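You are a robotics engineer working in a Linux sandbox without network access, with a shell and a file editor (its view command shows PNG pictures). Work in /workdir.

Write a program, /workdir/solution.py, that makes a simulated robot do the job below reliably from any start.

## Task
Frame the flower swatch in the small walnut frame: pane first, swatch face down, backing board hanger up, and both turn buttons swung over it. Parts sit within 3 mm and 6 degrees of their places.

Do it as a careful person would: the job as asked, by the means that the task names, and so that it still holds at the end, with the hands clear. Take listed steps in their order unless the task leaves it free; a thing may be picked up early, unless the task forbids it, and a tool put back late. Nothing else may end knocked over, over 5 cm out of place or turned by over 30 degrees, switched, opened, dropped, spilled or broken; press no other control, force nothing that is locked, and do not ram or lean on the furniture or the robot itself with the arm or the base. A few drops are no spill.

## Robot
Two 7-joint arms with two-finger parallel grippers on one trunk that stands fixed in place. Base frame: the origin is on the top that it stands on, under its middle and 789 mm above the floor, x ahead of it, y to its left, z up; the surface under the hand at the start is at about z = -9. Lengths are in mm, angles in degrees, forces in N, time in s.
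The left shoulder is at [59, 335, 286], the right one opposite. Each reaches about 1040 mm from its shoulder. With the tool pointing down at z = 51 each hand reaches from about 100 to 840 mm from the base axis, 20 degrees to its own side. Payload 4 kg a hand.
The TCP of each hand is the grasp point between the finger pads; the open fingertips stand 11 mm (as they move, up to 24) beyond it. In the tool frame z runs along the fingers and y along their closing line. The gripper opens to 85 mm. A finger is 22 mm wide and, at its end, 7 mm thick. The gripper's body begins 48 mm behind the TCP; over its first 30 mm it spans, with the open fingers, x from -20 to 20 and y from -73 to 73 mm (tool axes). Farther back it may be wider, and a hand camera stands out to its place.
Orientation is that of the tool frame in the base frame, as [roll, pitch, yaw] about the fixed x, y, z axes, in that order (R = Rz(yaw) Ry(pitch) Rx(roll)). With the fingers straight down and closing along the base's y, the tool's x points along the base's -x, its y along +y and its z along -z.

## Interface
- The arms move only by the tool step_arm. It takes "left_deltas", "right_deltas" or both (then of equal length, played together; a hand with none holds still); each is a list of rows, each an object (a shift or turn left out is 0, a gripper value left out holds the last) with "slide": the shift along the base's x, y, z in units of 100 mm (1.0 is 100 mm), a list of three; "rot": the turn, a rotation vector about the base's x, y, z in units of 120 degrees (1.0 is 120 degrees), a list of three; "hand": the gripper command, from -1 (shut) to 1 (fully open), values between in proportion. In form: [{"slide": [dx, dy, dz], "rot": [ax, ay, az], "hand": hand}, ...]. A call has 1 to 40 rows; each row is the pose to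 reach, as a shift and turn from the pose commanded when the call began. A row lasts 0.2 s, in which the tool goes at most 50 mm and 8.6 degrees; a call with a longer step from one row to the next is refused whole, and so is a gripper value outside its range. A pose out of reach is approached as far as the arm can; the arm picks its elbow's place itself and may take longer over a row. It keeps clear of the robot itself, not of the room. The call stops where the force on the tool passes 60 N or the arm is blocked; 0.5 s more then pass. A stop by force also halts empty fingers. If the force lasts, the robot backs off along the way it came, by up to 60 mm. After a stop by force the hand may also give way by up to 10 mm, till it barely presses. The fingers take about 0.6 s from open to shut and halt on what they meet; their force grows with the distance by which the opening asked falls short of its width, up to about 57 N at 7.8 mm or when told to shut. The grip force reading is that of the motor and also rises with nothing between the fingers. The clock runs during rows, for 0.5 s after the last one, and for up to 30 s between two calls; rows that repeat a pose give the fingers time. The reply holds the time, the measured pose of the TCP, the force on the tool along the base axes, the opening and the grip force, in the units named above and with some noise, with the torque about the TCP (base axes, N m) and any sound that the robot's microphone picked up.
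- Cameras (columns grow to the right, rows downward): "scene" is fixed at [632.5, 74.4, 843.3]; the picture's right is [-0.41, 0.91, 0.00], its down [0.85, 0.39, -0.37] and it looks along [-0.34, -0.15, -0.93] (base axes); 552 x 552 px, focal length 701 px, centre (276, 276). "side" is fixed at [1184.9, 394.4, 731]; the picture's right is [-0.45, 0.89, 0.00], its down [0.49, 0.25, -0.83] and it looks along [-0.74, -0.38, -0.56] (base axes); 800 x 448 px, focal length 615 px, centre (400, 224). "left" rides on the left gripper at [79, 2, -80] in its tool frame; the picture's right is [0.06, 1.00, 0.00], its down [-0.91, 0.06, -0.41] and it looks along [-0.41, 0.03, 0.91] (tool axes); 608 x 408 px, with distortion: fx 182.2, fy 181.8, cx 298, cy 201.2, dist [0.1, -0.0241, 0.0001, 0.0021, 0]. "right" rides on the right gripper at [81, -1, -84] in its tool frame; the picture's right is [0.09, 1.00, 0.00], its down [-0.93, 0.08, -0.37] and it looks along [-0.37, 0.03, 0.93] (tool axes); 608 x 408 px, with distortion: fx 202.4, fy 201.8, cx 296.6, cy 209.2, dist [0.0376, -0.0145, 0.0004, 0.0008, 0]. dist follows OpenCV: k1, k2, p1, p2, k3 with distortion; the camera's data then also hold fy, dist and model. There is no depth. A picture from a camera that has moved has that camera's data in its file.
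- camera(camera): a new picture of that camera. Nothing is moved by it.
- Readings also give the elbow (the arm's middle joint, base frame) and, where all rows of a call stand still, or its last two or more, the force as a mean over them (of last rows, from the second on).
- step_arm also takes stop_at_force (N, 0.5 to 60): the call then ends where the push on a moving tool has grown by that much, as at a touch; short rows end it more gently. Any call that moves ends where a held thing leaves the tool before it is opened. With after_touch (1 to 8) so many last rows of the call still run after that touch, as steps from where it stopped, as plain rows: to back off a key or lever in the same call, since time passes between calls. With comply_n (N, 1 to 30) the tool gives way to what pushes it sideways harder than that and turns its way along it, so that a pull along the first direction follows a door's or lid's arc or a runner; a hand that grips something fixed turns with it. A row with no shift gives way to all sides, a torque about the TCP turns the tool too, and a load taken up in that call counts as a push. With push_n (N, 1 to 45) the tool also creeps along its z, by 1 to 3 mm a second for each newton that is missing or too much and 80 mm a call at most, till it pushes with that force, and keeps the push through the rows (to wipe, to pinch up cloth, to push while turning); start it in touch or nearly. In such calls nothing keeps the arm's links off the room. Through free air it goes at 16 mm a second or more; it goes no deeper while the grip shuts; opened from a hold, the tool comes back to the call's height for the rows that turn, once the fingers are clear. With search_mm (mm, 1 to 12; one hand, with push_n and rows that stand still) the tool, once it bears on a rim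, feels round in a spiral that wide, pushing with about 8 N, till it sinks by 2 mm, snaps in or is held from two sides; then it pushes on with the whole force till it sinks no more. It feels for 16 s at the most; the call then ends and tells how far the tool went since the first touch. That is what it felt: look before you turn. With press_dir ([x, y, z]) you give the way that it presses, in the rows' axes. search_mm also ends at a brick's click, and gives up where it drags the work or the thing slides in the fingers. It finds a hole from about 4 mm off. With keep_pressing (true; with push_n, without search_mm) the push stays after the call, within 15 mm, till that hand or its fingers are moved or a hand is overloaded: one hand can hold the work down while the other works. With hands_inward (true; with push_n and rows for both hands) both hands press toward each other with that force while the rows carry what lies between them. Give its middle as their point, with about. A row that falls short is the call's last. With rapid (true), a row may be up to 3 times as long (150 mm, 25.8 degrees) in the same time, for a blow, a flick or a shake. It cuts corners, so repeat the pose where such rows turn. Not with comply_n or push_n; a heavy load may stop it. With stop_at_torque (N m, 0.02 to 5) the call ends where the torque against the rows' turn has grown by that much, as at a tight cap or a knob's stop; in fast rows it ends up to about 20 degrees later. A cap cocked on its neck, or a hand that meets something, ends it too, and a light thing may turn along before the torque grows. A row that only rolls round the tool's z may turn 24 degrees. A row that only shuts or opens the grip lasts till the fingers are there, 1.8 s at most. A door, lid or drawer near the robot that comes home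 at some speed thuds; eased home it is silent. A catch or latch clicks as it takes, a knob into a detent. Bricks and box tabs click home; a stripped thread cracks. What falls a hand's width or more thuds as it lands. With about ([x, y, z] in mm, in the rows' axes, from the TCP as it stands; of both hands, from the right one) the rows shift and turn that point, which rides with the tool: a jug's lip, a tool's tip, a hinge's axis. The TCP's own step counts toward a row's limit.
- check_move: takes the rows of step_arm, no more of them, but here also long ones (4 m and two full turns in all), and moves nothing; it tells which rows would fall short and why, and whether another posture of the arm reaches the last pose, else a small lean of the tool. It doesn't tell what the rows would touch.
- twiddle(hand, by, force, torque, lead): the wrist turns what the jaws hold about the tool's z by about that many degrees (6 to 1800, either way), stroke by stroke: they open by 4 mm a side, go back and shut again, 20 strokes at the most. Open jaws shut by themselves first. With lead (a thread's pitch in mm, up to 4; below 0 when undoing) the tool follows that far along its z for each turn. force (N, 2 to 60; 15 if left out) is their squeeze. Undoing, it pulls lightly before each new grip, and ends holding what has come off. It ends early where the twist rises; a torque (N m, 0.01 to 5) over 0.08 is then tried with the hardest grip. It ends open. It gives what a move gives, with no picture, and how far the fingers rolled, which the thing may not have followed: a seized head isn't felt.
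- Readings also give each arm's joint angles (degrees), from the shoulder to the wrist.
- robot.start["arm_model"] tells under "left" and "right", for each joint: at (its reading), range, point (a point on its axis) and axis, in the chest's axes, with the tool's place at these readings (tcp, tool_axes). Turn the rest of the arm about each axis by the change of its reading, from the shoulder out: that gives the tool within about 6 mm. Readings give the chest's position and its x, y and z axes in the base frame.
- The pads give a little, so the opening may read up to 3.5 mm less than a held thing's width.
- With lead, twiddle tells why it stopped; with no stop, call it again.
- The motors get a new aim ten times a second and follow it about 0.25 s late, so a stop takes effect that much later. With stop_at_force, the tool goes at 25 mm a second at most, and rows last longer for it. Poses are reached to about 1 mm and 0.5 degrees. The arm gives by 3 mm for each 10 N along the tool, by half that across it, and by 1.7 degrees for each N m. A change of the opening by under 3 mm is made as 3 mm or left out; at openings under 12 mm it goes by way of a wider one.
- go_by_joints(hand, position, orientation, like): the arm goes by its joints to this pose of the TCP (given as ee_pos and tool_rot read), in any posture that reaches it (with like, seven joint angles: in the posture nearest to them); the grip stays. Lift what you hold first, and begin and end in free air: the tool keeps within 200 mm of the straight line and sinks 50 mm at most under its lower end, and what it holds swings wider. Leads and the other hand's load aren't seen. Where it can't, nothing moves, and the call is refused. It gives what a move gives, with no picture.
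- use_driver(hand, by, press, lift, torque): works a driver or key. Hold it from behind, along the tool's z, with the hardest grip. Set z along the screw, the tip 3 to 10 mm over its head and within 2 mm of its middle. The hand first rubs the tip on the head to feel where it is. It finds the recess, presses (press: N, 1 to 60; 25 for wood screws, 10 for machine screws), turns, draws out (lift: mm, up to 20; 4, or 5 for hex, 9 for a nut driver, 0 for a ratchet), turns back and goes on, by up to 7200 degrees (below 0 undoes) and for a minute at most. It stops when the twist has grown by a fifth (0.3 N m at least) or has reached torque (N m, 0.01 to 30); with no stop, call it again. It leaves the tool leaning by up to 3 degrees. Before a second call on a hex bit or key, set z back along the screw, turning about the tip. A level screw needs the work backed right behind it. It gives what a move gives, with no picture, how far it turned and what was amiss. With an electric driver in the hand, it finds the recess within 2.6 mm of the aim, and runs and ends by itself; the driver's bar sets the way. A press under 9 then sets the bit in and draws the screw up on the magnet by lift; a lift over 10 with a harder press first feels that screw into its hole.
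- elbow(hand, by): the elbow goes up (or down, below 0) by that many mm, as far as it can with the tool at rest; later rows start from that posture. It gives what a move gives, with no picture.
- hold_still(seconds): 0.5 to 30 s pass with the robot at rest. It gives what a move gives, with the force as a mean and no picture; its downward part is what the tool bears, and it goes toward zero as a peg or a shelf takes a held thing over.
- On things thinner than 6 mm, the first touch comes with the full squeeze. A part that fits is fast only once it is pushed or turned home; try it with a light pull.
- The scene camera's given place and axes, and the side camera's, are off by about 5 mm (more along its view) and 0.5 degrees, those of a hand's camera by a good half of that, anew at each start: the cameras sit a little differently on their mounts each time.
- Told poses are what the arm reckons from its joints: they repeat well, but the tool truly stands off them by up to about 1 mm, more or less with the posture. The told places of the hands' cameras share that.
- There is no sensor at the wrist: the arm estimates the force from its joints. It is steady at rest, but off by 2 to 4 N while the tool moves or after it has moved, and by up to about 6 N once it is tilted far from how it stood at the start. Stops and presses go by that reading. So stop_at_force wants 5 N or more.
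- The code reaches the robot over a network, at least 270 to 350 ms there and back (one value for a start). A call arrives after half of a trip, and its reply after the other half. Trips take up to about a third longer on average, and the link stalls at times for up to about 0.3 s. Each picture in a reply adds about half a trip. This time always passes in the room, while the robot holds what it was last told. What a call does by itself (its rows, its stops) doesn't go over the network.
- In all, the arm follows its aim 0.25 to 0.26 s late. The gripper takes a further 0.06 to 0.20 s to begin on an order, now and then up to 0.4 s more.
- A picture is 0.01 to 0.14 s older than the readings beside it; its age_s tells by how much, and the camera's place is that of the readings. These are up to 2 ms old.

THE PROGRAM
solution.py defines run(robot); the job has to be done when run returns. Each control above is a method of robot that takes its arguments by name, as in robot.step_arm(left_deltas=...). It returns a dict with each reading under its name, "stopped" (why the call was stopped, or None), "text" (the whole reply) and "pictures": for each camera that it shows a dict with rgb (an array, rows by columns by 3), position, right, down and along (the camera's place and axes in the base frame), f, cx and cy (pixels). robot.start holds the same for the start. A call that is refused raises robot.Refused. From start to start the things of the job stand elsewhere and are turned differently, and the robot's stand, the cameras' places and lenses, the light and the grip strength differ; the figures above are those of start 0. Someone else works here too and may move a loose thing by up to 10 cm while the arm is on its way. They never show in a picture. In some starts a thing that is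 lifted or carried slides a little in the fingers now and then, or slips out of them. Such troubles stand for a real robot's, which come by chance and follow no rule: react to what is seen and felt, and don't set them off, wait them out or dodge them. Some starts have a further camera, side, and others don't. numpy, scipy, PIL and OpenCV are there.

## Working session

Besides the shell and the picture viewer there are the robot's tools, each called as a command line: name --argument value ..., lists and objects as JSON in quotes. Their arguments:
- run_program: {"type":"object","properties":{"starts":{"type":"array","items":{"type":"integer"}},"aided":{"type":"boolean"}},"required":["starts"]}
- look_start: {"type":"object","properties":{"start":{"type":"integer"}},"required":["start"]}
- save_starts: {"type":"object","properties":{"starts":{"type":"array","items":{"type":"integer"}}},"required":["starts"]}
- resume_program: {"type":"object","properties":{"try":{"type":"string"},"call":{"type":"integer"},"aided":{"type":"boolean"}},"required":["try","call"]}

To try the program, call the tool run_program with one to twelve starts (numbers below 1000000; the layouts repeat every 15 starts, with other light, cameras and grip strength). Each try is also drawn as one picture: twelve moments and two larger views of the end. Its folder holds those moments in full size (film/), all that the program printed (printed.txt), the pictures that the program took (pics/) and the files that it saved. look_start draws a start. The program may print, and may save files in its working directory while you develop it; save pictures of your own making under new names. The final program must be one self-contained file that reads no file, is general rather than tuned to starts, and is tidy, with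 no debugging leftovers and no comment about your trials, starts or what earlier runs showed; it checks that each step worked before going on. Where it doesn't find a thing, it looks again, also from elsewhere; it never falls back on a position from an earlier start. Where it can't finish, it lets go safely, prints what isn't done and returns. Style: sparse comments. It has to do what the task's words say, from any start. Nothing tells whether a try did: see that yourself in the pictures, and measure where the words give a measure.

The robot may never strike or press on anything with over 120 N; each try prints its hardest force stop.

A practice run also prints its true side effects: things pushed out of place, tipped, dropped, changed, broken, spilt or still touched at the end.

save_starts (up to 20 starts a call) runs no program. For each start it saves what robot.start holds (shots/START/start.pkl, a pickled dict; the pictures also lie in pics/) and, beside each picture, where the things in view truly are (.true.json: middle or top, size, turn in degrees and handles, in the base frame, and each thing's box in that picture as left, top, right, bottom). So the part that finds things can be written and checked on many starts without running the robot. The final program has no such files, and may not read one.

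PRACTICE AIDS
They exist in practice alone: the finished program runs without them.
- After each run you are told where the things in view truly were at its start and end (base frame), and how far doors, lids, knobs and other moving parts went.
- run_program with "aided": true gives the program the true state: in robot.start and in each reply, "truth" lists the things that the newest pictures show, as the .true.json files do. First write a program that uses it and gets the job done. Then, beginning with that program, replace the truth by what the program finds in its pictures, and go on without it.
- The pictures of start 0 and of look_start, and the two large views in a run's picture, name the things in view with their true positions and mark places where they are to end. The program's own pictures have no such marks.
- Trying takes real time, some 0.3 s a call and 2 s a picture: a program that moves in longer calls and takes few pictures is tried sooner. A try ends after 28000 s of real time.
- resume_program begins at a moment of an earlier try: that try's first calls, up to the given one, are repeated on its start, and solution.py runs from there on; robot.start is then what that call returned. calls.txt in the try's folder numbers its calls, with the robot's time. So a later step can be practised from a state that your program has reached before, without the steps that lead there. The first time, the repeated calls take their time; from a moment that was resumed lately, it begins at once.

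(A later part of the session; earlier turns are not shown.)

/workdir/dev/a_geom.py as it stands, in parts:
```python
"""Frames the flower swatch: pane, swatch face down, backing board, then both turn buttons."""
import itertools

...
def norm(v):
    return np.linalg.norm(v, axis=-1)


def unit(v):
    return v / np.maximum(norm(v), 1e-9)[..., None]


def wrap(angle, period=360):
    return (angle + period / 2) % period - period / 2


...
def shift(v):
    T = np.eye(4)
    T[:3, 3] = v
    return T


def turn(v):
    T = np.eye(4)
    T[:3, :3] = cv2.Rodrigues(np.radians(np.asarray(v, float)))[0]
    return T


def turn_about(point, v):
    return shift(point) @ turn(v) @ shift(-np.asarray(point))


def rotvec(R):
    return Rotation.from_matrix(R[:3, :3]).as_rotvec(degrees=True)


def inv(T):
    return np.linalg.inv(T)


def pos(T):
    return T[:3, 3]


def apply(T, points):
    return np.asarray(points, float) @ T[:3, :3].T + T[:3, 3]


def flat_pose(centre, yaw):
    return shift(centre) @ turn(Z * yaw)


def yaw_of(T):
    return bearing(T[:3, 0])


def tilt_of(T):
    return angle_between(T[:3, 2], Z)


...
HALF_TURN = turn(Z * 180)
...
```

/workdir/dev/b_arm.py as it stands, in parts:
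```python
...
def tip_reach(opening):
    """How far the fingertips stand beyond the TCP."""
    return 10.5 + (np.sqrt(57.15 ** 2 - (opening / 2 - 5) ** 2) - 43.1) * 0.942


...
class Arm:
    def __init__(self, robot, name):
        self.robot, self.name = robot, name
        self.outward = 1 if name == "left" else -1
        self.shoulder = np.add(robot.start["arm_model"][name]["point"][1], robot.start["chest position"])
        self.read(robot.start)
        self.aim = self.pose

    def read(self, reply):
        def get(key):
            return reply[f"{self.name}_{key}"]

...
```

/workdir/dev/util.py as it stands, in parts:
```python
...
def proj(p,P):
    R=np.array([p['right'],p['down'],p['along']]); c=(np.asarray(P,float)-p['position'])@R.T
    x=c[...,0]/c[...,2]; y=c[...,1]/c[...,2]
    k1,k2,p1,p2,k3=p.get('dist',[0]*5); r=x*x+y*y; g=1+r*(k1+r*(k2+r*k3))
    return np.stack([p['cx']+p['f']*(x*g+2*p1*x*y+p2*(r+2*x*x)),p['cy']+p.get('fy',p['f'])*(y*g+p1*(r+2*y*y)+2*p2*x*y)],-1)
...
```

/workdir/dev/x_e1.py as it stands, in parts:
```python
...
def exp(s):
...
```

View /tmp/m.png

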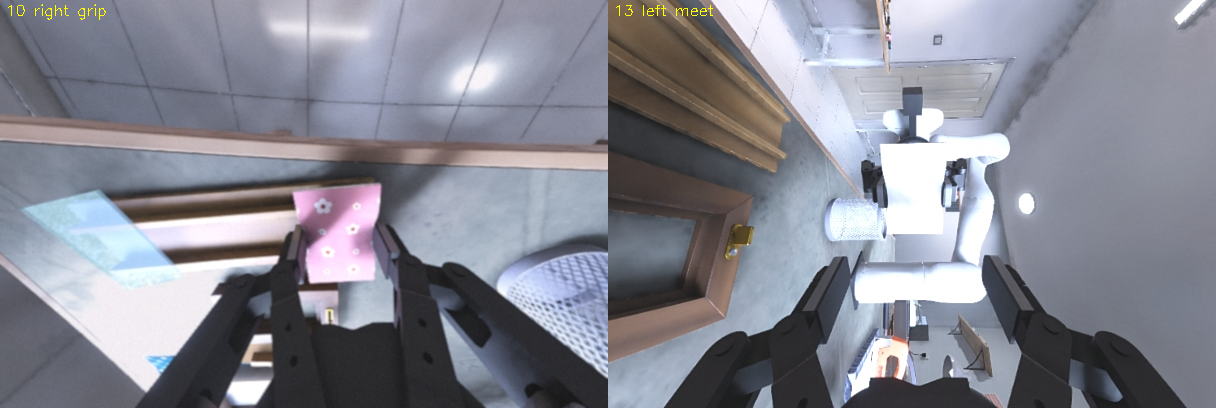

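run_program --starts '[91,6]' --aided true

```text
start 91: the program ran to its end; ended at 244 s after 152 calls; force stops 0; side effects: none; picture: runs/008_start91/film.png
truly, at the start (base frame, mm): small walnut frame middle [399.0, -21.0, 1.0], turned -127.0 degrees; acrylic pane middle [553.0, -7.0, 11.0], turned -25.0 degrees; flower swatch middle [456.0, -144.0, 12.0], turned 146.0 degrees; backing board middle [346.0, 70.0, 2.0], turned 46.0 degrees; left turn button middle [423.0, 28.0, 13.0], turned to 0.0 degrees (shut 90.0, open 0.0); pen pot middle [285.0, -262.0, 44.0], turned -125.0 degrees; right turn button middle [375.0, -70.0, 13.0], turned to 0.0 degrees (shut 90.0, open 0.0); small canvas middle [259.0, 178.0, 3.0], turned 52.0 degrees; teal dotted cotton middle [259.0, 179.0, -5.0], its own corners [[283.0, -14.0, -5.0], [449.0, 199.0, -5.0], [237.0, 368.0, -5.0], [70.0, 155.0, -5.0]], 100% lying open; ribbed rest middle [502.0, -76.0, 2.0], turned 56.0 degrees
truly, at the end (base frame, mm): small walnut frame middle [399.0, -21.0, 1.0], turned -127.0 degrees; acrylic pane middle [290.0, -105.0, -4.0], turned 57.0 degrees; flower swatch middle [455.0, -145.0, 12.0], turned 147.0 degrees; backing board middle [346.0, 70.0, 2.0], turned 46.0 degrees; ribbed rest middle [502.0, -76.0, 2.0], turned 56.0 degrees; right turn button middle [375.0, -70.0, 13.0], turned to 0.0 degrees (shut 90.0, open 0.0); left turn button middle [423.0, 28.0, 13.0], turned to 0.0 degrees (shut 90.0, open 0.0); pen pot middle [285.0, -262.0, 44.0], turned -125.0 degrees; small canvas middle [259.0, 178.0, 3.0], turned 52.0 degrees; teal dotted cotton middle [259.0, 179.0, -5.0], its own corners [[283.0, -14.0, -5.0], [449.0, 199.0, -5.0], [237.0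, 368.0, -5.0], [70.0, 155.0, -5.0]], 100% lying open; sponge middle [130.0, 443.0, 11.0]
truly, parts that move: left turn button turns from 90 (shut) to 0 (open) degrees: 0 at the start, 0 to 0 on the way, 0 at the end; right turn button turns from 90 (shut) to 0 (open) degrees: 0 at the start, 0 to 0 on the way, 0 at the end
[ 0.1 -0.   0.8][ 0.   0.2 -0.5][ 0.1  0.2 -0.4][ 0.   0.2 -0.4]
w 55.6
0 0.3 0.7 touch True 0.2 0.1 at 1.0 53.9 0.1 0.9 lifted 0.0
0 0.3 4 touch True 0.3 2.9 at 0.9 51.1 0.1 1.9 lifted 0.0
0 0.8 1.5 touch True 0.2 1.5 at 0.7 53.5 1.1 1.2 lifted 0.0
25 0.3 0.7 touch True 0.1 2.2 at 0.3 53.9 3.8 0.3 lifted 12.0
25 0.3 4 touch True 0.1 1.2 at 0.4 54.2 25.2 0.2 lifted 11.0
0 0 1.5 touch True 0.4 2.2 at 0.3 52.8 0.5 1.5 lifted 0.0
0 -0.5 1.5 touch True 0.1 -0.7 at -0.6 53.2 1.2 1.3 lifted 0.0
sw -0.4 -0.9 0.0 lifted [0. 3.]
sw 0 0.2 1.2 lifted [10. 14.]
sw 0.3 0.2 0.0 lifted [ 9. 13.]
sw 0.6 0.2 0.1 lifted [0. 3.]
sw 1.0 0.9 0.3 lifted [10. 17.]

start 6: the program ran to its end; ended at 200 s after 119 calls; force stops 0; side effects: none; picture: runs/008_start6/film.png
truly, at the start (base frame, mm): small walnut frame middle [373.0, -105.0, 5.0], turned 29.0 degrees; acrylic pane middle [457.0, -243.0, 17.0], turned 102.0 degrees; flower swatch middle [272.0, -273.0, 17.0], turned 100.0 degrees; backing board middle [200.0, -326.0, 6.0], turned 106.0 degrees; right turn button middle [416.0, -67.0, 18.0], turned to 0.0 degrees (shut 90.0, open 0.0); left turn button middle [329.0, -142.0, 18.0], turned to 0.0 degrees (shut 90.0, open 0.0); ribbed rest middle [362.0, -257.0, 7.0], turned 10.0 degrees; small canvas middle [245.0, 78.0, 7.0], turned 19.0 degrees; teal dotted cotton middle [246.0, 79.0, -1.0], its own corners [[159.0,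 -95.0, -1.0], [415.0, -10.0, -1.0], [331.0, 248.0, -1.0], [75.0, 163.0, -1.0]], 100% lying open
truly, at the end (base frame, mm): small walnut frame middle [373.0, -105.0, 5.0], turned 29.0 degrees; acrylic pane middle [228.0, -160.0, -1.0], turned 11.0 degrees; flower swatch middle [272.0, -273.0, 17.0], turned 100.0 degrees; backing board middle [200.0, -326.0, 6.0], turned 106.0 degrees; ribbed rest middle [362.0, -257.0, 7.0], turned 10.0 degrees; left turn button middle [329.0, -142.0, 18.0], turned to 0.0 degrees (shut 90.0, open 0.0); right turn button middle [416.0, -67.0, 18.0], turned to 0.0 degrees (shut 90.0, open 0.0); sponge middle [278.0, 386.0, 15.0]; small canvas middle [245.0, 78.0, 7.0], turned 19.0 degrees; teal dotted cotton middle [246.0, 79.0, -1.0], its own corners [[159.0, -95.0, -1.0], [415.0, -10.0, -1.0], [331.0, 248.0, -1.0], [75.0, 163.0, -1.0]], 100% lying open
truly, parts that move: right turn button turns from 90 (shut) to 0 (open) degrees: 0 at the start, 0 to 0 on the way, 0 at the end; left turn button turns from 90 (shut) to 0 (open) degrees: 0 at the start, 0 to 0 on the way, 0 at the end
[ 0.1 -0.1 -0. ][ 0.  -0.1 -0.1][-0.1  1.1 -0. ][ 0.  -0.1 -0. ]
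w 56.4
0 0.3 0.7 touch True 0.9 0.8 at 0.6 55.6 0.2 1.1 lifted 0.0
0 0.3 4 touch True 1.0 2.5 at 0.3 49.6 4.1 2.9 T ght hand): the held thing left the tool; the comma
0 0.8 1.5 touch True 1.1 1.6 at 1.1 55.6 0.0 1.2 lifted 0.0
25 0.3 0.7 touch True 0.8 1.0 at 0.4 56.9 2.7 0.4 lifted 12.0
25 0.3 4 touch True 1.9 0.3 at 0.4 56.4 20.8 -0.5 lifted 12.0
0 0 1.5 touch True 2.4 -0.2 at 0.6 55.2 0.0 0.5 lifted 0.0
T ght hand): the held thing left the tool; the comma
T ach
T ach
T ach
T ach
T ach
```

```bash
cd /workdir && cat > dev/data.py <<'E'
import pickle,glob,numpy as np,cv2,json,functools
from scipy.spatial.transform import Rotation
F,PA,SW,BO,RE='small walnut frame','acrylic pane','flower swatch','backing board','ribbed rest'
@functools.lru_cache(3)
def load(run): return pickle.load(open(f'/workdir/runs/{run}/log.pkl','rb'))
def runs(pat): return sorted([p.split('/')[-2] for p in glob.glob(f'/workdir/runs/{pat}/log.pkl')],key=lambda r:(r[:3],int(r.split('start')[1].split('_')[0])))
def tool(l,h=None):
    h=h or l['cam']; T=np.eye(4); T[:3,3]=l['last'][h+'_ee_pos']; T[:3,:3]=Rotation.from_euler('xyz',l['last'][h+'_tool_rot'],degrees=True).as_matrix(); return T
def sheet(ims,nc,path='/tmp/m.png'):
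    H=max(i.shape[0] for i in ims); W=max(i.shape[1] for i in ims); out=np.zeros((H*-(-len(ims)//nc),W*nc,3),np.uint8)
    for k,i in enumerate(ims): out[k//nc*H:k//nc*H+i.shape[0],k%nc*W:k%nc*W+i.shape[1]]=i
    cv2.imwrite(path,out[...,::-1])
E
python3 - <<'E'
import sys; sys.path.insert(0,'dev')
from data import *; from util import proj
ims=[]
for r,h in(('007_start6','left'),('007_start13','right')):
    L=[l for l in load(r) if l['cam']==h and l['last'][h+'_opening']>84]
    m=np.percentile([l['pic']['rgb'] for l in L],70,axis=0); l=L[0]; T=tool(l); print(len(L),[x['last'][h+'_opening'] for x in L])
    for sg in(-1,1):
        c=proj(l['pic'],(T@[0,sg*46,-8,1])[:3]).astype(int); k=5
        im=cv2.resize((255*(m[c[1]-50:c[1]+50,c[0]-50:c[0]+50]/255)**.6).astype(np.uint8),None,fx=k,fy=k,interpolation=cv2.INTER_CUBIC)
        for x in(-11,11):
            for y in(42.5,49.5):
                for z in(10.5,-27):
                    p=(proj(l['pic'],(T@[x,sg*y,z,1])[:3])-c+50)*k; cv2.circle(im,tuple(p.round().astype(int)),2,(255,0,0) if x>0 else (0,255,0),-1)
        ims.append(im)
sheet(ims,2)
E
```

```text
8 [85.2, 85.2, 85.2, 85.2, 85.2, 85.2, 85.2, 85.2]
7 [85.3, 85.3, 85.3, 85.3, 85.3, 85.3, 85.3]
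```

View /tmp/m.png

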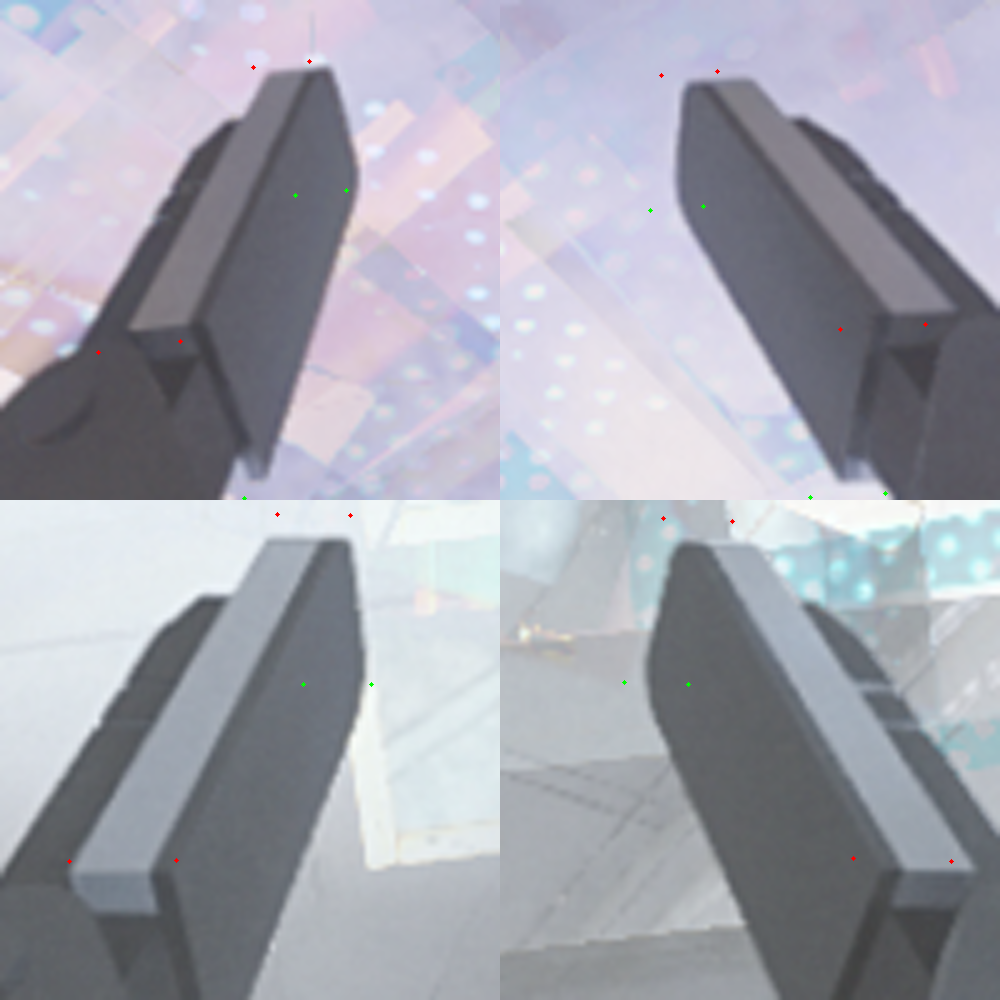

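```bash
cd /workdir && cat > dev/c_vision.py <<'E'


# ---------------------------------------------------------------- pictures

# Brightness, then red against green and yellow against blue, which count for more.
OPPONENT = np.array([[0.3, 1, 0.5], [0.4, -1, 0.5], [0.3, 0, -1]], np.float32) * np.float32([1, 1.5, 1.5])


def box(pose, low, high):
    return inv(pose), np.minimum(low, high), np.maximum(low, high)


def hand_boxes(tool, opening):
    tip, half = tip_reach(opening), opening / 2
    boxes = [box(tool, [-38, -45, -140], [38, 45, -62]), box(tool, [-22, -40, -70], [22, 40, -52])]
    for side in (-1, 1):
        boxes += [box(tool, [-12, side * (half - 0.5), tip - 39], [12, side * (half + 9), tip + 1]),
                  box(tool, [-9, side * half, tip - 39], [9, side * (half + 15), tip - 2]),
                  box(tool, [-20, side * max(half - 14, 0), -100], [20, side * (half + 32), tip - 36])]
    return boxes


class View:
    """A picture, its camera's place and the boxes that hide parts of it."""

    def __init__(self, picture, blockers=()):
        self.image = picture["rgb"].astype(np.float32) @ OPPONENT
        self.pose = shift(picture["position"])
        self.pose[:3, :3] = np.column_stack([picture["right"], picture["down"], picture["along"]])
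        self.focal = np.array([picture["f"], picture.get("fy", picture["f"])])
        self.centre = np.array([picture["cx"], picture["cy"]]) - 0.5
        self.dist = picture.get("dist", np.zeros(5))
        self.blockers = list(blockers)

    def project(self, points):
        local = apply(inv(self.pose), points)
        x, y = np.moveaxis(local[..., :2] / np.maximum(local[..., 2:], 1), -1, 0)
        k1, k2, p1, p2, k3 = self.dist
        r = np.minimum(x * x + y * y, 4)
        gain = 1 + r * (k1 + r * (k2 + r * k3)) + 2 * (p1 * y + p2 * x).clip(-0.1, 0.1)
        return np.stack([x * gain + p2 * r, y * gain + p1 * r], -1) * self.focal + self.centre

    def at(self, pixels):
        grid = pixels.astype(np.float32).reshape(len(pixels), -1, 2)
        colours = cv2.remap(self.image, grid, None, cv2.INTER_LINEAR, borderMode=cv2.BORDER_REPLICATE)
        return colours.reshape(*pixels.shape[:-1], 3)

    def colours(self, points):
        return self.at(self.project(points))

    def sees(self, points, blockers=()):
        pixels = self.project(points)
        seen = np.all((pixels > 3) & (pixels < np.array(self.image.shape[1::-1]) - 4), -1)
        for to_box, low, high in self.blockers + list(blockers):
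            eye = apply(to_box, pos(self.pose))
            ray = apply(to_box, points) - eye + 1e-9
            a, b = (low - eye) / ray, (high - eye) / ray
            enter, leave = np.minimum(a, b).max(-1), np.maximum(a, b).min(-1)
            seen &= (enter > leave) | (leave < 0) | (enter > 1 - 0.6 / norm(ray))
        return seen


# ---------------------------------------------------------------- shapes

# Sizes at scale 1; the true scale is measured.
SHEET = np.array([86.5, 54.4])
FRAME, POCKET, WINDOW = np.array([127, 94.8]), np.array([89.2, 57]), np.array([79, 47])
FRAME_HEIGHT, POCKET_DEPTH = 13.7, 9.3
THICKNESS = {"pane": 2, "swatch": 2.7, "board": 3.5}
HANGER = np.array([26, 12, 10.6])


def outline(size, z, drop=0, centre=(0, 0), hole=False, sides=range(4), piece=12):
    """Short stretches of a rectangle's edges: start, end, way off the face, and the wall below."""
    stretches = []
    for side in sides:
        out = apply(turn(Z * 90 * side), X)
        half = size[1 - side % 2] / 2 - 1.5
        stops = np.linspace(-half, half, max(1, round(2 * half / piece)) + 1)
        points = [*centre, z] + out * size[side % 2] / 2 + np.cross(Z, out) * stops[:, None]
        stretches += [[a, b, -out if hole else out, -Z * drop] for a, b in zip(points, points[1:])]
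    return stretches


def patch(size, z, count=(9, 6), centre=(0, 0)):
    x, y = np.meshgrid(*[np.linspace(-s / 2, s / 2, n) for s, n in zip(size, count)])
    return np.column_stack([x.ravel() + centre[0], y.ravel() + centre[1], np.full(x.size, float(z))])


def block(size, bottom, top, centre=(0, 0)):
    half = np.array(size[:2]) / 2
    return [*(centre - half), bottom], [*(centre + half), top]


class Shape:
    def __init__(self, edges, face, blocks=()):
        self.edges, self.face, self.blocks = np.array(edges, float), np.array(face), np.array(blocks)


def finger_shape(opening, origin):
    """The outline of both pads, in the tool's axes about origin."""
    tip, half, edges, face = tip_reach(opening), opening / 2, [], []
    for side in (-1, 1):
        stretches = [[(11, half + 3, tip), (11, half + 6.5, tip), X],
                     [(11, half + 7.5, tip - 1.5), (11, half + 7.5, tip - 6), Y]]
        stretches += [[(x, half, tip), (x + 7, half, tip), -Y] for x in (-7, 0)]
        stretches += [[(-11, half, tip - z), (-11, half, tip - z - 9), -X] for z in (6, 15, 24)]
        edges += [np.array([a, b, out, (0, 0, 0)]) * [1, side, 1] for a, b, out in stretches]
        face += [[x, side * half, tip - z] for x in (-4, 4) for z in (12, 25)]
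    edges = np.array(edges)
    edges[:, :2] -= origin
    return Shape(edges, face - origin)


def ring(size, z):
    return np.array(outline(size, z))[:, 0]


RIM = (FRAME - POCKET) / 2
SHAPES = {
    "frame": Shape(outline(FRAME, 0) + outline(POCKET, 0, hole=True), ring(FRAME - RIM, 0)),
    "pane": Shape(outline(SHEET, 2, 2), patch(SHEET - 16, 2)),
    "swatch": Shape(outline(SHEET, 2.7, 2.7), patch(SHEET - 16, 2.7), [block(SHEET, 0, 2.7)]),
    "board": Shape(outline(SHEET, 3.5, 0.5), ring(SHEET - 18, 3.5),
                   [block(SHEET, 0, 3.5), block(HANGER, 3.5, 3.5 + HANGER[2])]),
}


def boxes_of(shape, pose, scale):
    return [box(pose, low * scale, high * scale) for low, high in shape.blocks]


# ---------------------------------------------------------------- fitting shapes to edges

Fit = collections.namedtuple("Fit", "pose scale support shown")


def nudged(pose, change):
    return shift(change[:3]) @ turn_about(pos(pose), change[3:6]) @ pose


def find_edges(view, shape, pose, scale, reach, blockers):
    """For each visible stretch: how it moves with the pose, and the likely edges across it."""
    a, b = (apply(pose, shape.edges[:, k] * scale) for k in (0, 1))
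    out, wall = (shape.edges[:, k] @ pose[:3, :3].T for k in (2, 3))
    wall = wall * scale * (np.sum((pos(view.pose) - a) * out, 1) > 0)[:, None]
    a, b = a + wall, b + wall
    blockers = list(blockers) + boxes_of(shape, pose, scale)
    middle, face = (a + b) / 2, apply(pose, shape.face * scale)
    seen = view.sees(np.array([a, b, middle]), blockers).all(0)
    face_seen = view.sees(face, blockers)
    own = np.median(view.colours(face[face_seen] if face_seen.any() else face), 0)

    start, end, centre = view.project(a), view.project(b), view.project(middle)
    across = unit((end - start) @ [[0, 1], [-1, 0]])
    across *= np.sign(np.sum((view.project(middle + out) - centre) * across, 1))[:, None]
    steps = np.arange(-reach - 3, reach + 3.1, 0.5)
    pixels = (centre[:, None, None] + across[:, None, None] * steps[:, None, None]
              + (end - start)[:, None, None] * np.linspace(-0.5, 0.5, 11)[:, None])
    colours = view.at(pixels).mean(2)
    slope = 2 * norm(ndimage.gaussian_filter1d(colours, 1.2, axis=1, order=1))
    unlike = norm((colours - own) * [0.5, 1, 1]) + 4
    inner, outer = np.roll(unlike, 5, 1), np.roll(unlike, -5, 1)
    merit = np.tanh((slope / 6) ** 2) * (0.3 + 0.7 * np.clip(0.3 + 1.5 * (outer - inner) / (outer + inner), 0, 1))
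    before, after = np.roll(slope, 1, 1), np.roll(slope, -1, 1)
    merit *= (slope > before) & (slope >= after) & (np.abs(steps) <= reach)
    merit *= np.sqrt(slope / (ndimage.maximum_filter1d(slope, 13, axis=1) + 1e-6))
    place = steps + 0.25 * ((after - before) / np.maximum(2 * slope - before - after, 1e-6)).clip(-1, 1)
    best = np.argsort(-merit, 1)[:, :4]

    pull = np.column_stack([np.sum((view.project(middle + axis) - centre) * across, 1) for axis in (X, Y, Z)])
    lever = middle - pos(pose)
    moves = np.column_stack([pull, np.radians(np.cross(lever, pull)), np.sum(lever * pull, 1) / 100])
    return moves[seen], np.take_along_axis(place, best, 1)[seen], np.take_along_axis(merit, best, 1)[seen]


def fit(shape, pose, scale, views, spread, blockers=()):
    """Refines a pose; spread tells how far x, y, z, the three turns and the size (%) may be off."""
    spread = np.maximum(spread, 1e-3)
    dice, total = np.random.default_rng(0), np.zeros(7)
    zoom = max(view.focal[0] / norm(pos(view.pose) - apply(pose, shape.face[0])) for view in views)
    for reach, guesses in ((np.ceil(3 + 2.5 * spread[0] * zoom), 160), (4, 24), (3, 1)):
        found = [find_edges(view, shape, pose, scale, reach, blockers) for view in views]
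        moves, places, merits = (np.concatenate(column) for column in zip(*found))
        if len(moves) < 5:
            return Fit(pose, scale, 0, 0)
        changes = dice.normal(size=(guesses, 7)) * spread * np.linspace(0, 1.2 if guesses > 100 else 0.3, guesses)[:, None]
        for slack in (reach / 2, reach / 3.5, 1.2, 0.9, 0.7, 0.7):
            misses = places - (changes @ moves.T)[..., None]
            weights = merits * np.exp(-0.5 * (misses / slack) ** 2)
            aims, weights = places[np.arange(len(places)), weights.argmax(2)], weights.max(2)
            weighted = moves.T * weights[:, None] / slack ** 2
            changes = np.linalg.solve(weighted @ moves + np.diag(spread ** -2.0),
                                      weighted @ aims[..., None] - (total / spread ** 2)[:, None])[..., 0]
        best = np.argmax(weights.sum(1) - 0.5 * np.sum(((total + changes) / spread) ** 2, 1))
        total += changes[best]
        pose, scale = nudged(pose, changes[best]), scale * (1 + changes[best, 6] / 100)
    return Fit(pose, scale, weights[best].mean(), len(moves) / len(shape.edges) / len(views))


def mount_error(view, tool, opening):
    """The correction, in the tool frame, that puts a hand camera where its view of the pads says."""
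    origin = apply(inv(tool), pos(view.pose))
    told = tool @ shift(origin)
    found = fit(finger_shape(opening, origin), told, 1, [view], [2.5, 2.5, 2.5, 0.3, 0.3, 0.3, 0])
    return inv(tool) @ told @ inv(found.pose) @ tool, found.support
E
sed -i 's/^import itertools/import collections\nimport itertools/' dev/a_geom.py
cat > dev/lib.py <<'E'
import glob as _g
for _f in sorted(_g.glob('/workdir/dev/[a-h]_*.py')): exec(compile(open(_f).read(),_f,'exec'))
from data import *
np.set_printoptions(precision=2,suppress=True,linewidth=200)
E
cat > /tmp/t1.py <<'E'
import sys; sys.path.insert(0,'/workdir/dev')
from lib import *
import time
A=[];W=[]
for r in runs('00[67]*'):
    for h in('left','right'):
        L=[l for l in load(r) if l['cam']==h and l['last'][h+'_opening']>84][:6]
        if not L: continue
        o=[]
        for l in L:
            v=View(l['pic']); T=tool(l); t0=time.time(); C,sup=mount_error(v,T,l['last'][h+'_opening']); org=apply(inv(T),pos(v.pose))
            o.append([*(apply(C,org)-org),*rotvec(C),sup,l['last'][h+'_opening'],*org])
        o=np.array(o); A.append(o.mean(0)); W.append(o-o.mean(0))
        if len(A)<7: print(r,h,o.mean(0)[:7],o.std(0))
print(len(A),np.mean(A,0),np.std(A,0),time.time()-t0); W=np.vstack(W); print(W.std(0)); print(np.polyfit(W[:,7],W[:,:3],1)[0])
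E
python3 /tmp/t1.py
```

```text
006_start3 left [-0.56  0.53 -0.16 -0.09  0.02  0.04  0.6 ] [0.78 0.28 0.19 0.06 0.02 0.05 0.03 0.   0.23 0.2  0.27]
006_start3 right [ 0.06  1.24  2.48 -0.07  0.06 -0.01  0.5 ] [1.86 0.86 2.05 0.04 0.01 0.02 0.13 0.19 0.17 0.11 0.21]
006_start14 left [-0.58 -0.26 -0.27 -0.05 -0.02  0.05  0.7 ] [0.19 0.11 0.15 0.02 0.01 0.02 0.04 0.   0.14 0.16 0.12]
006_start14 right [-1.48  2.72  0.92 -0.08 -0.   -0.05  0.67] [1.84 0.75 1.12 0.02 0.02 0.03 0.09 0.   0.14 0.14 0.11]
006_start76 right [ 0.03 -2.07 -1.63  0.04 -0.03  0.06  0.69] [0.35 0.29 0.62 0.02 0.02 0.02 0.07 0.   0.17 0.22 0.18]
007_start0 right [ 0.59 -2.73 -1.46  0.   -0.01  0.11  0.73] [0.11 0.19 0.17 0.02 0.01 0.02 0.02 0.   0.16 0.22 0.1 ]
27 [ -0.33  -0.18  -0.16  -0.02  -0.     0.02   0.64  85.1   79.96   1.14 -82.49] [1.25 1.48 1.64 0.06 0.03 0.05 0.08 0.11 3.01 2.94 2.18] 0.006255149841308594
[0.74 0.37 0.72 0.05 0.02 0.04 0.06 0.06 0.17 0.18 0.18]
[-0.09  0.03 -0.13]
```

```bash
cd /workdir && cat >> dev/lib.py <<'E'
def overlay(pic,view,shape,pose,scale,size=300,margin=12,extra=()):
    P=view.project(apply(pose,shape.edges[:,:2]*scale)); lo,hi=P.reshape(-1,2).min(0)-margin,P.reshape(-1,2).max(0)+margin; k=size/(hi-lo).max(); c=(lo+hi)/2
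    im=cv2.warpAffine((255*(pic['rgb']/255)**.8).astype(np.uint8),np.array([[k,0,size/2-k*c[0]],[0,k,size/2-k*c[1]]]),(size,size),flags=cv2.INTER_CUBIC)
    for p in ((P.mean(1)-c)*k+size/2): cv2.circle(im,tuple((p*16).round().astype(int)),20,(255,0,0),-1,cv2.LINE_AA,4)
    for p in extra: cv2.circle(im,tuple((((view.project(p)-c)*k+size/2)*16).round().astype(int)),20,(0,255,0),-1,cv2.LINE_AA,4)
    return im
def label(im,t):
    im=np.ascontiguousarray(im); cv2.putText(im,t,(3,13),0,.42,(0,0,0),3); cv2.putText(im,t,(3,13),0,.42,(255,255,0),1); return im
E
cat > /tmp/t2.py <<'E'
import sys; sys.path.insert(0,'/workdir/dev')
from lib import *
ims=[]
for r,h in(('006_start3','right'),('006_start14','right')):
    for l in [l for l in load(r) if l['cam']==h and l['last'][h+'_opening']>84][:6:2]:
        v=View(l['pic']); T=tool(l); o=l['last'][h+'_opening']; org=apply(inv(T),pos(v.pose)); sh=finger_shape(o,org)
        f=fit(sh,T@shift(org),1,[v],[2.5,2.5,2.5,.3,.3,.3,0]); ims.append(label(overlay(l['pic'],v,sh,f.pose,1,600)[150:450],f"{apply(inv(T),pos(f.pose))-org} {f.support:.2f}"))
sheet(ims,2)
E
python3 /tmp/t2.py
```

```text
(no output)
```

View /tmp/m.png

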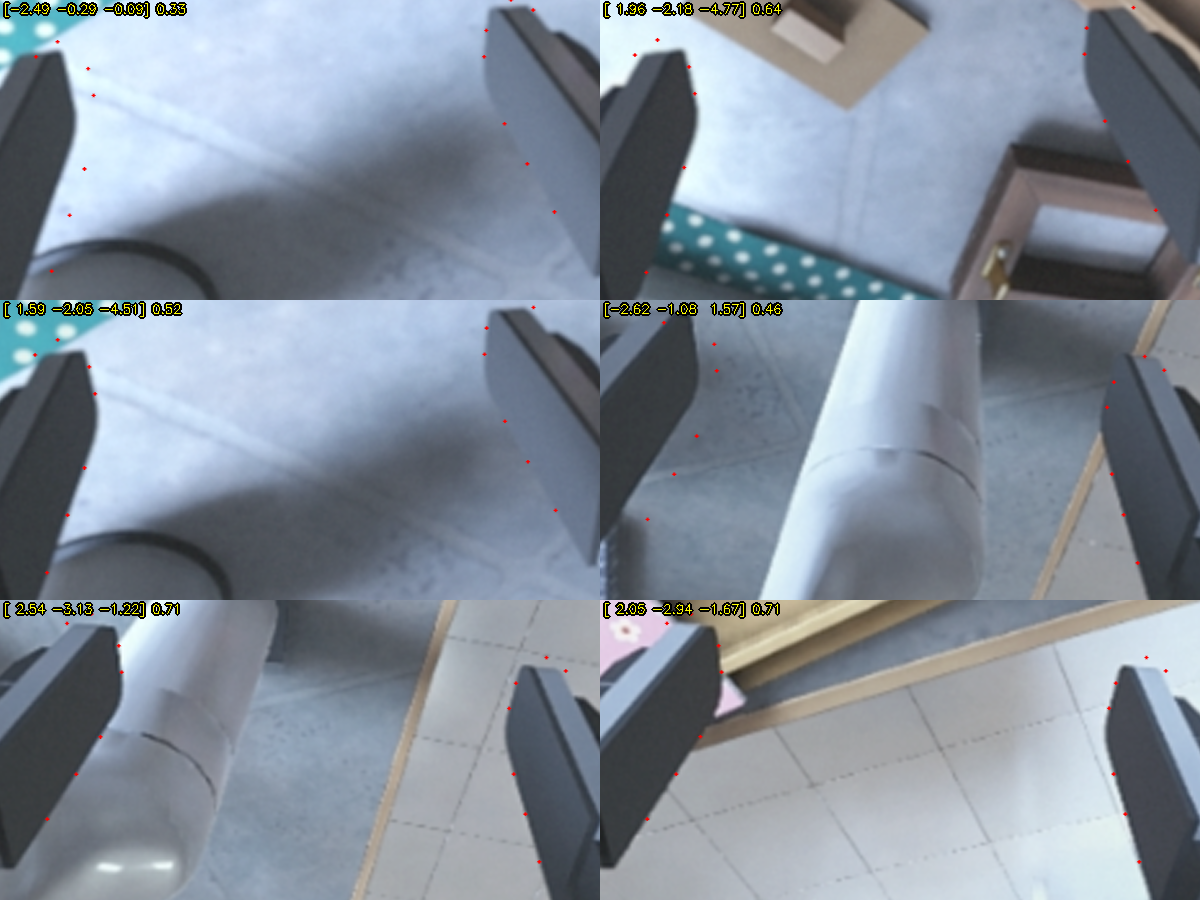

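```bash
cd /workdir && python3 - <<'E'
s=open('dev/c_vision.py').read()
s=s.replace("best = np.argmax(weights.sum(1) - 0.5 * np.sum(","best = np.argmax(weights.sum(1) - 0.12 * np.sum(").replace("weighted = moves.T * weights[:, None] / slack ** 2","weighted = moves.T * weights[:, None] * 4 / slack ** 2")
open('dev/c_vision.py','w').write(s)
E
cat > /tmp/t3.py <<'E'
import sys; sys.path.insert(0,'/workdir/dev')
from lib import *
from scipy.optimize import minimize
C=[]
for r in runs('00[67]*'):
    for h in('left','right'):
        L=[l for l in load(r) if l['cam']==h and l['last'][h+'_opening']>84][:6]
        if L: C.append((View(dict(L[0]['pic'],rgb=np.mean([l['pic']['rgb'] for l in L],0))),tool(L[0]),L[0]['last'][h+'_opening']))
for s in range(20):
    d=pickle.load(open(f'/workdir/shots/{s}/start.pkl','rb'))
    for h in('left','right'): C.append((View(d['pictures'][h]),tool(dict(last=d),h),d[h+'_opening']))
def shape(o,origin,p):
    xt,yo,xf,zt,yi=p; half=o/2+yi; tip=zt; edges=[];face=[]
    for side in(-1,1):
        st=[[(xt,half+3,tip),(xt,half+yo-1,tip),X],[(xt,half+yo,tip-1.5),(xt,half+yo,tip-5.5),Y]]+[[(x,half,tip),(x+7,half,tip),-Y] for x in(-7,0)]+[[(-xf,half,tip-z),(-xf,half,tip-z-9),-X] for z in(6,15,24)]
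        edges+=[np.array([a,b,out,(0,0,0)])*[1,side,1] for a,b,out in st]; face+=[[x,side*half,tip-z] for x in(-4,4) for z in(12,25)]
    edges=np.array(edges); edges[:,:2]-=origin; return Shape(edges,face-origin)
def ev(p,C=C):
    o=[]
    for v,T,w in C:
        org=apply(inv(T),pos(v.pose)); f=fit(shape(w,org,p),T@shift(org),1,[v],[2.5,2.5,2.5,.3,.3,.3,0]); o.append([*(apply(inv(T),pos(f.pose))-org),*rotvec(inv(T)@f.pose),f.support])
    return np.array(o)
for xt in(10,10.5,11):
  for xf in(9,9.5,10,10.5):
    o=ev([xt,7.5,xf,10.5,0],C[:27]); print(xt,xf,o.mean(0),o.std(0)[:3])
r=minimize(lambda q:-ev([*q,10.5,0],C[:27])[:,6].mean(),[10,7.3,9.8],method='Nelder-Mead',options=dict(maxfev=60)); print(r.x); o=ev([*r.x,10.5,0]); print(o.mean(0),o[27:].mean(0),o.std(0),np.sort(o[:,6])[:8])
E
python3 /tmp/t3.py
```

```text
10 9 [-1.19  0.18  0.67  0.06  0.12 -0.04  0.87] [1.52 1.66 3.27]
10 9.5 [-0.74  0.18  0.56  0.06  0.05 -0.04  0.89] [1.53 1.66 3.25]
10 10 [-0.28  0.18  0.53  0.06 -0.04 -0.04  0.88] [1.54 1.66 3.23]
10 10.5 [ 0.19  0.17  0.67  0.06 -0.13 -0.05  0.83] [1.56 1.68 3.18]
10.5 9 [-1.22  0.18  0.55  0.06  0.04 -0.04  0.89] [1.53 1.66 3.26]
10.5 9.5 [-0.77  0.18  0.52  0.06 -0.04 -0.04  0.88] [1.54 1.66 3.23]
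10.5 10 [-0.3   0.17  0.66  0.06 -0.13 -0.05  0.84] [1.56 1.68 3.18]
10.5 10.5 [ 0.17  0.2   0.86  0.06 -0.19 -0.03  0.77] [1.57 1.68 3.15]
11 9 [-1.26  0.18  0.5   0.06 -0.05 -0.04  0.88] [1.54 1.66 3.23]
11 9.5 [-0.79  0.17  0.65  0.06 -0.14 -0.05  0.84] [1.56 1.68 3.18]
11 10 [-0.32  0.2   0.86  0.06 -0.2  -0.03  0.77] [1.57 1.68 3.15]
11 10.5 [ 0.16  0.21  0.86  0.07 -0.1  -0.04  0.72] [1.59 1.69 3.16]
[9.7  8.22 9.53]
[-0.84  0.21  0.69  0.05  0.01 -0.03  0.89] [-0.95  0.21  0.61  0.05  0.02 -0.03  0.85] [1.77 1.7  3.23 0.13 0.07 0.12 0.08] [0.47 0.75 0.76 0.77 0.77 0.79 0.8  0.8 ]
```

```bash
cd /workdir && python3 - <<'E'
s=open('dev/c_vision.py').read()
s=s.replace("""[[(11, half + 3, tip), (11, half + 6.5, tip), X],
                     [(11, half + 7.5, tip - 1.5), (11, half + 7.5, tip - 6), Y]]""","""[[(9.3, half + 3, tip), (9.3, half + 7, tip), X],
                     [(9.3, half + 8.1, tip - 1.5), (9.3, half + 8.1, tip - 5.5), Y]]""").replace("[[(-11, half, tip - z), (-11, half, tip - z - 9), -X]","[[(-10, half, tip - z), (-10, half, tip - z - 9), -X]")
open('dev/c_vision.py','w').write(s)
E
cat >> dev/lib.py <<'E'
NAMES={'frame':F,'pane':PA,'swatch':SW,'board':BO,'rest':RE}
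@functools.lru_cache(None)
def mount(r,h):
    L=[l for l in load(r) if l['cam']==h and l['last'][h+'_opening']>84][:6]
    return mount_error(View(dict(L[0]['pic'],rgb=np.mean([l['pic']['rgb'] for l in L],0))),tool(L[0]),L[0]['last'][h+'_opening'])[0]
def view_of(r,l):
    h=l['cam']
    if h in('scene','side'): return View(l['pic'])
    T=tool(l); v=View(l['pic'],hand_boxes(T,l['last'][h+'_opening'])); v.pose=T@mount(r,h)@inv(T)@v.pose; return v
def true_scale(l): t=l['truth']; return (t[F]['size'][0]+t[F]['size'][1]+t[PA]['size'][0])/(127+94.8+86.5)
def true_pose(l,n):
    t=l['truth'][NAMES[n]]; s=true_scale(l); h={'frame':-13.7,'pane':2,'swatch':2.7,'board':14.1,'rest':-t['size'][2]/s}[n]*s
    return flat_pose([*t['centre'][:2],(t['centre'][2]+sum(t['foot_top_z']))/3-h/2],t['yaw'])
E
cat > /tmp/t4.py <<'E'
import sys; sys.path.insert(0,'/workdir/dev')
from lib import *
import time
rng=np.random.default_rng(1); E={}; ims=[]
for r in runs('00[67]*'):
    L=load(r)
    for i in range(len(L)-1):
        n={'frame0':'frame'}.get(L[i]['tag'],L[i]['tag'])
        if n in SHAPES and L[i+1]['tag']==L[i]['tag']:
            l=L[i+1]; vs=[view_of(r,x) for x in L[i:i+2]]; P=true_pose(l,n); s=true_scale(l); tl=l['truth'][NAMES[n]]['tilt']
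            sp=np.array([4,4,4,10,10,4,0.] if n!='frame' else [4,4,4,0,0,4,3])
            t0=time.time(); f=fit(SHAPES[n],nudged(P,rng.normal(size=6)*[3,3,3,0,0,3]),s*(1+rng.normal()*sp[6]/100),vs,sp); dt=time.time()-t0
            c=apply(f.pose,Z*7)-Z*7 if n=='board' else pos(f.pose)
            e=np.array([*(tool(l)[:3,:3].T@(c-pos(P))),wrap(yaw_of(f.pose)-yaw_of(P)),tilt_of(f.pose)-tl,100*(f.scale/s-1),f.support,f.shown]); E.setdefault(n,[]).append(e)
            if norm(e[:3])>2.8 or abs(e[4])>2.5: print(r,i,n,e,tl); ims.append(label(overlay(l['pic'],vs[1],SHAPES[n],f.pose,f.scale),f'{r} {i}'))
for n,e in E.items(): e=np.array(e); print(n,len(e),np.median(e,0),1.48*np.median(abs(e-np.median(e,0)),0))
print(dt); sheet(ims[:12],4)
E
python3 /tmp/t4.py
```

```text
frame 30 [ 0.06 -0.16  0.29 -0.06  0.   -0.07  0.8   1.  ] [0.5  0.34 0.65 0.36 0.   0.19 0.04 0.  ]
board 18 [ 0.58  0.   -0.59  0.02  0.43  0.    0.96  1.  ] [0.38 0.65 0.39 0.33 0.79 0.   0.03 0.  ]
pane 15 [ 0.39  0.08 -0.16  0.04  0.54  0.    0.94  1.  ] [0.89 0.52 0.66 0.35 0.32 0.   0.06 0.  ]
swatch 10 [ 0.15  0.35 -0.53  0.05  0.42  0.    0.96  1.  ] [0.54 0.51 0.49 0.4  0.12 0.   0.03 0.  ]
0.01749897003173828Traceback (most recent call last):
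  File "/tmp/t4.py", line 17, in <module>
    print(dt); sheet(ims[:12],4)
               ~~~~~^^^^^^^^^^^^
  File "/workdir/dev/data.py", line 10, in sheet
    H=max(i.shape[0] for i in ims); W=max(i.shape[1] for i in ims); out=np.zeros((H*-(-len(ims)//nc),W*nc,3),np.uint8)
ValueError: max() iterable argument is empty
```

```bash
cd /workdir && cat >> dev/lib.py <<'E'
def rectify(l,v,P,size,k):
    g=patch(size,0,(int(size[0]*k),int(size[1]*k))); g[:,1]*=-1; uv=v.project(apply(P,g)).reshape(int(size[1]*k),-1,2).astype(np.float32)
    return (255*(cv2.remap(l['pic']['rgb'],uv,None,cv2.INTER_CUBIC)/255)**.8).astype(np.uint8)
E
cat > /tmp/t5.py <<'E'
import sys; sys.path.insert(0,'/workdir/dev')
from lib import *
ims=[]
for r,tags in(('007_start6',('frame','pane in','swatch seated','board in','done')),('007_start5',('pane in','board in','done')),('007_start13',('pane in','swatch seated')),('006_start3',('pane in','done'))):
    L=load(r)
    for t in tags:
        l=[l for l in L if l['tag']==t][0]; ims.append(label(rectify(l,view_of(r,l),true_pose(l,'frame'),(140,105),3),r+t))
sheet(ims,3)
E
python3 /tmp/t5.py
```

```text
(no output)
```

View /tmp/m.png

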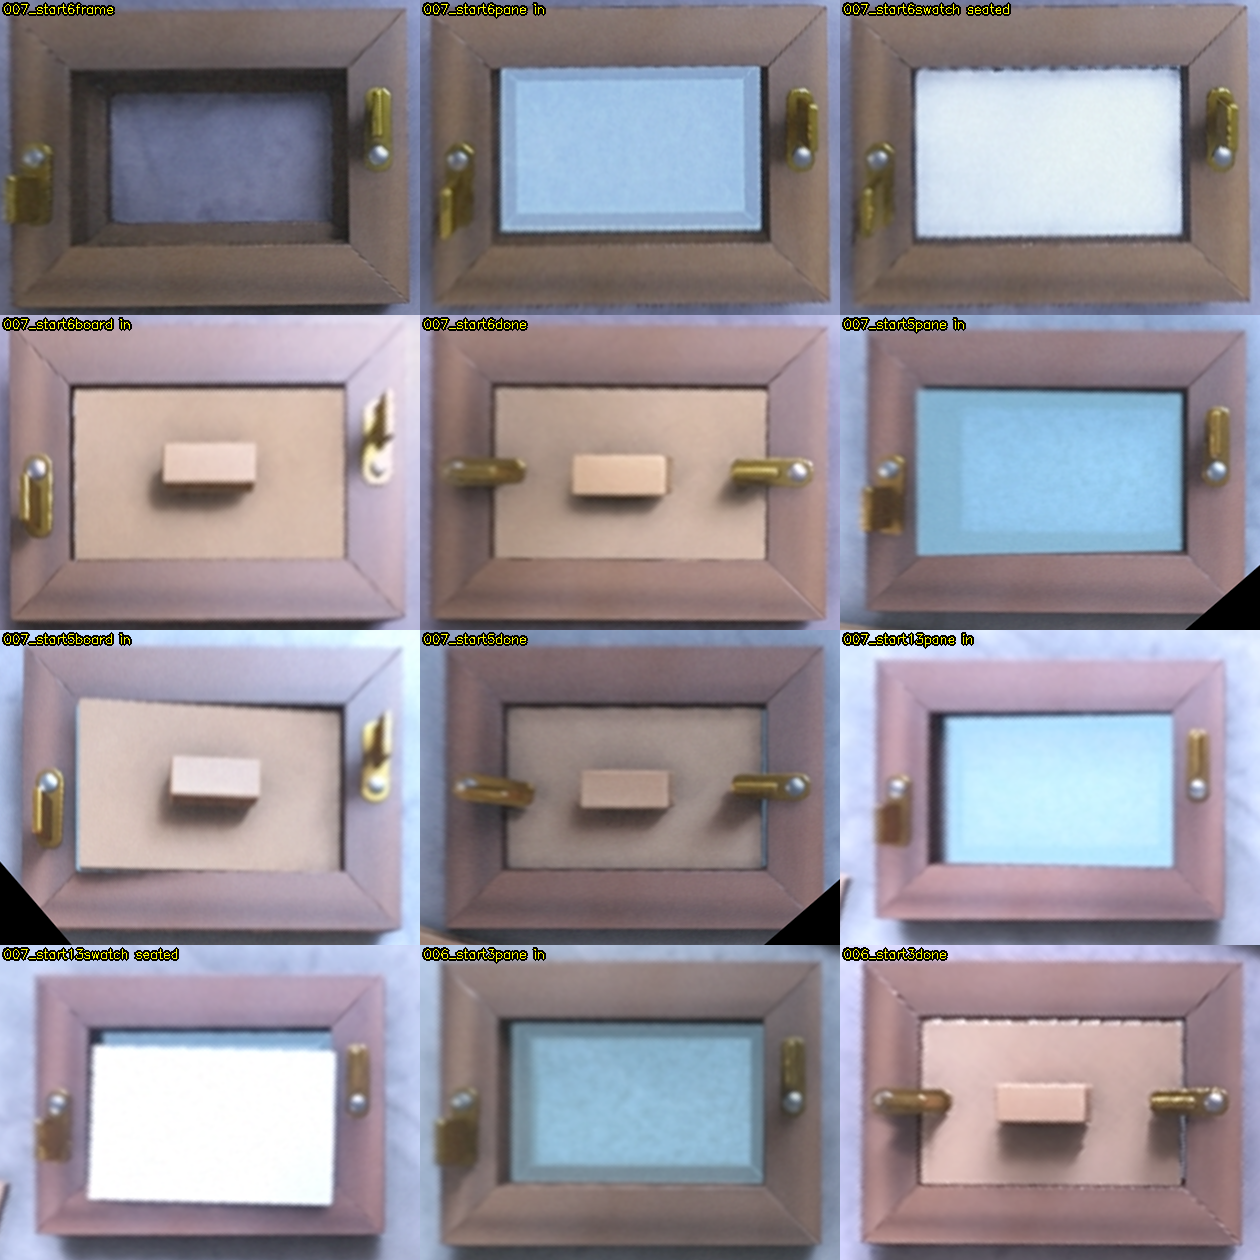

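```bash
cd /workdir && cat > /tmp/t6.py <<'E'
import sys; sys.path.insert(0,'/workdir/dev')
from lib import *
ims=[]
for r in runs('00[67]*'):
    L=load(r); ls=[l for l in L if l['tag']=='swatch']
    if not ls: continue
    l=ls[0]; R=true_pose(l,'rest'); s=true_scale(l)
    if apply(inv(R),l['truth'][SW]['centre'])[0]<0: R=R@HALF_TURN
    vs=[view_of(r,x) for x in ls]; sz=l['truth'][RE]['size']
    # ribs: lateral place of strong edges at rib-top height; base height from the side edges
    out=[]
    for v in vs:
        ys=np.arange(-50,50,.1); g=np.array([[[x,y,0] for y in ys] for x in np.linspace(20,50,16)]); c=v.colours(apply(R,g)).mean(0); sl=norm(ndimage.gaussian_filter1d(c,4,axis=0,order=1))*10
        out.append(ys[(sl==ndimage.maximum_filter1d(sl,15))&(sl>6)].round(1))
    print(r,round(s,3),sz,*out)
    ims.append(label(rectify(l,vs[0],R@shift(X*55),(160,110),2),r))
sheet(ims[:8],4)
ims=[]
for r in runs('007*'):
    l=load(r)[0]; v=view_of(r,l); c=np.mean([l['truth'][n]['centre'] for n in(F,PA,SW)],0); ims.append(label(rectify(l,v,flat_pose(c,0),(420,420),.75),r))
sheet(ims,4,'/tmp/m1.png')
E
python3 /tmp/t6.py
```

```text
006_start3 1.006 [259.0, 75.0, 15.0] [-35.3 -23.3 -21.6 -17.5 -11.   -6.6   7.8  14.   17.3  19.4  23.6  35.4  40.3] [-31.6 -23.3 -21.6 -17.7 -13.7  -2.8  18.   19.8  23.4  35.7  38.9  45.2]
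007_start5 1.002 [248.0, 87.0, 15.0] [-38.  -21.  -16.9  -9.2  20.2  26.5  36.   43.7  48.3] [-42.1 -28.1 -26.2 -21.3 -13.   15.2  19.4  21.5  26.1  32.2  39.9  43.2]
007_start6 1.041 [249.0, 80.0, 17.0] [-37.1 -24.5 -23.  -18.6  -9.   19.   20.8  25.1  32.5  37.4  41.3] [-32.9 -18.6 -13.9  -5.6  19.6  25.1  36.   41.4  46.7]
007_start7 0.963 [225.0, 74.0, 15.0] [-31.1 -17.2 -13.2  -6.4  18.6  23.9  32.6  39.   43.4] [-34.5 -22.4 -21.  -19.2 -16.8  -9.1  15.5  18.7  20.4  24.2  29.7  36.   38.8]
007_start8 0.97 [225.0, 76.0, 17.0] [-31.4 -17.8 -13.4  -6.   18.9  24.2  30.1  33.6  39.6  44.2] [-35.7 -23.1 -20.1 -17.6  -9.4  16.3  18.6  20.3  24.1  30.2  35.5  38.5]
007_start9 1.015 [247.0, 77.0, 17.0] [-40.  -24.3 -22.5 -18.3 -13.4  13.3  17.9  20.1  23.7  27.7  32. ] [-36.  -24.  -18.2  -9.5  18.2  20.2  23.9  31.   36.2  39.2]
007_start12 0.983 [258.0, 83.0, 17.0] [-38.9 -26.  -24.5 -19.9 -10.3  16.   17.7  19.5  21.1  25.5  33.5  38.3  41.8] [-34.6 -19.5 -15.   -6.5  20.   25.8  36.3  42.4  47.6]
007_start13 0.921 [239.0, 83.0, 16.0] [-46.  -40.7 -27.1 -25.3 -20.6 -12.4  18.6  25.3  31.   38.4  42. ] [-44.  -28.  -25.3 -20.6 -15.2  12.   15.7  18.5  21.2  25.1  29.7  35.   40.7]
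007_start14 0.928 [256.0, 84.0, 15.0] [-39.6 -26.6 -25.1 -20.5  -9.4  17.2  19.4  21.2  25.9  35.4  39.8  45.1] [-34.9 -25.8 -24.5 -19.9 -15.   -4.8  20.4  22.1  26.3  38.7  43.7  49.2]
007_start76 0.999 [224.0, 79.0, 15.0] [-41.  -26.6 -25.1 -19.3 -14.2  11.8  14.4  18.1  23.9  28.7  33.5  49.2] [-36.9 -24.6 -18.9 -10.4  18.4  24.4  31.7  37.3  40.5]
```

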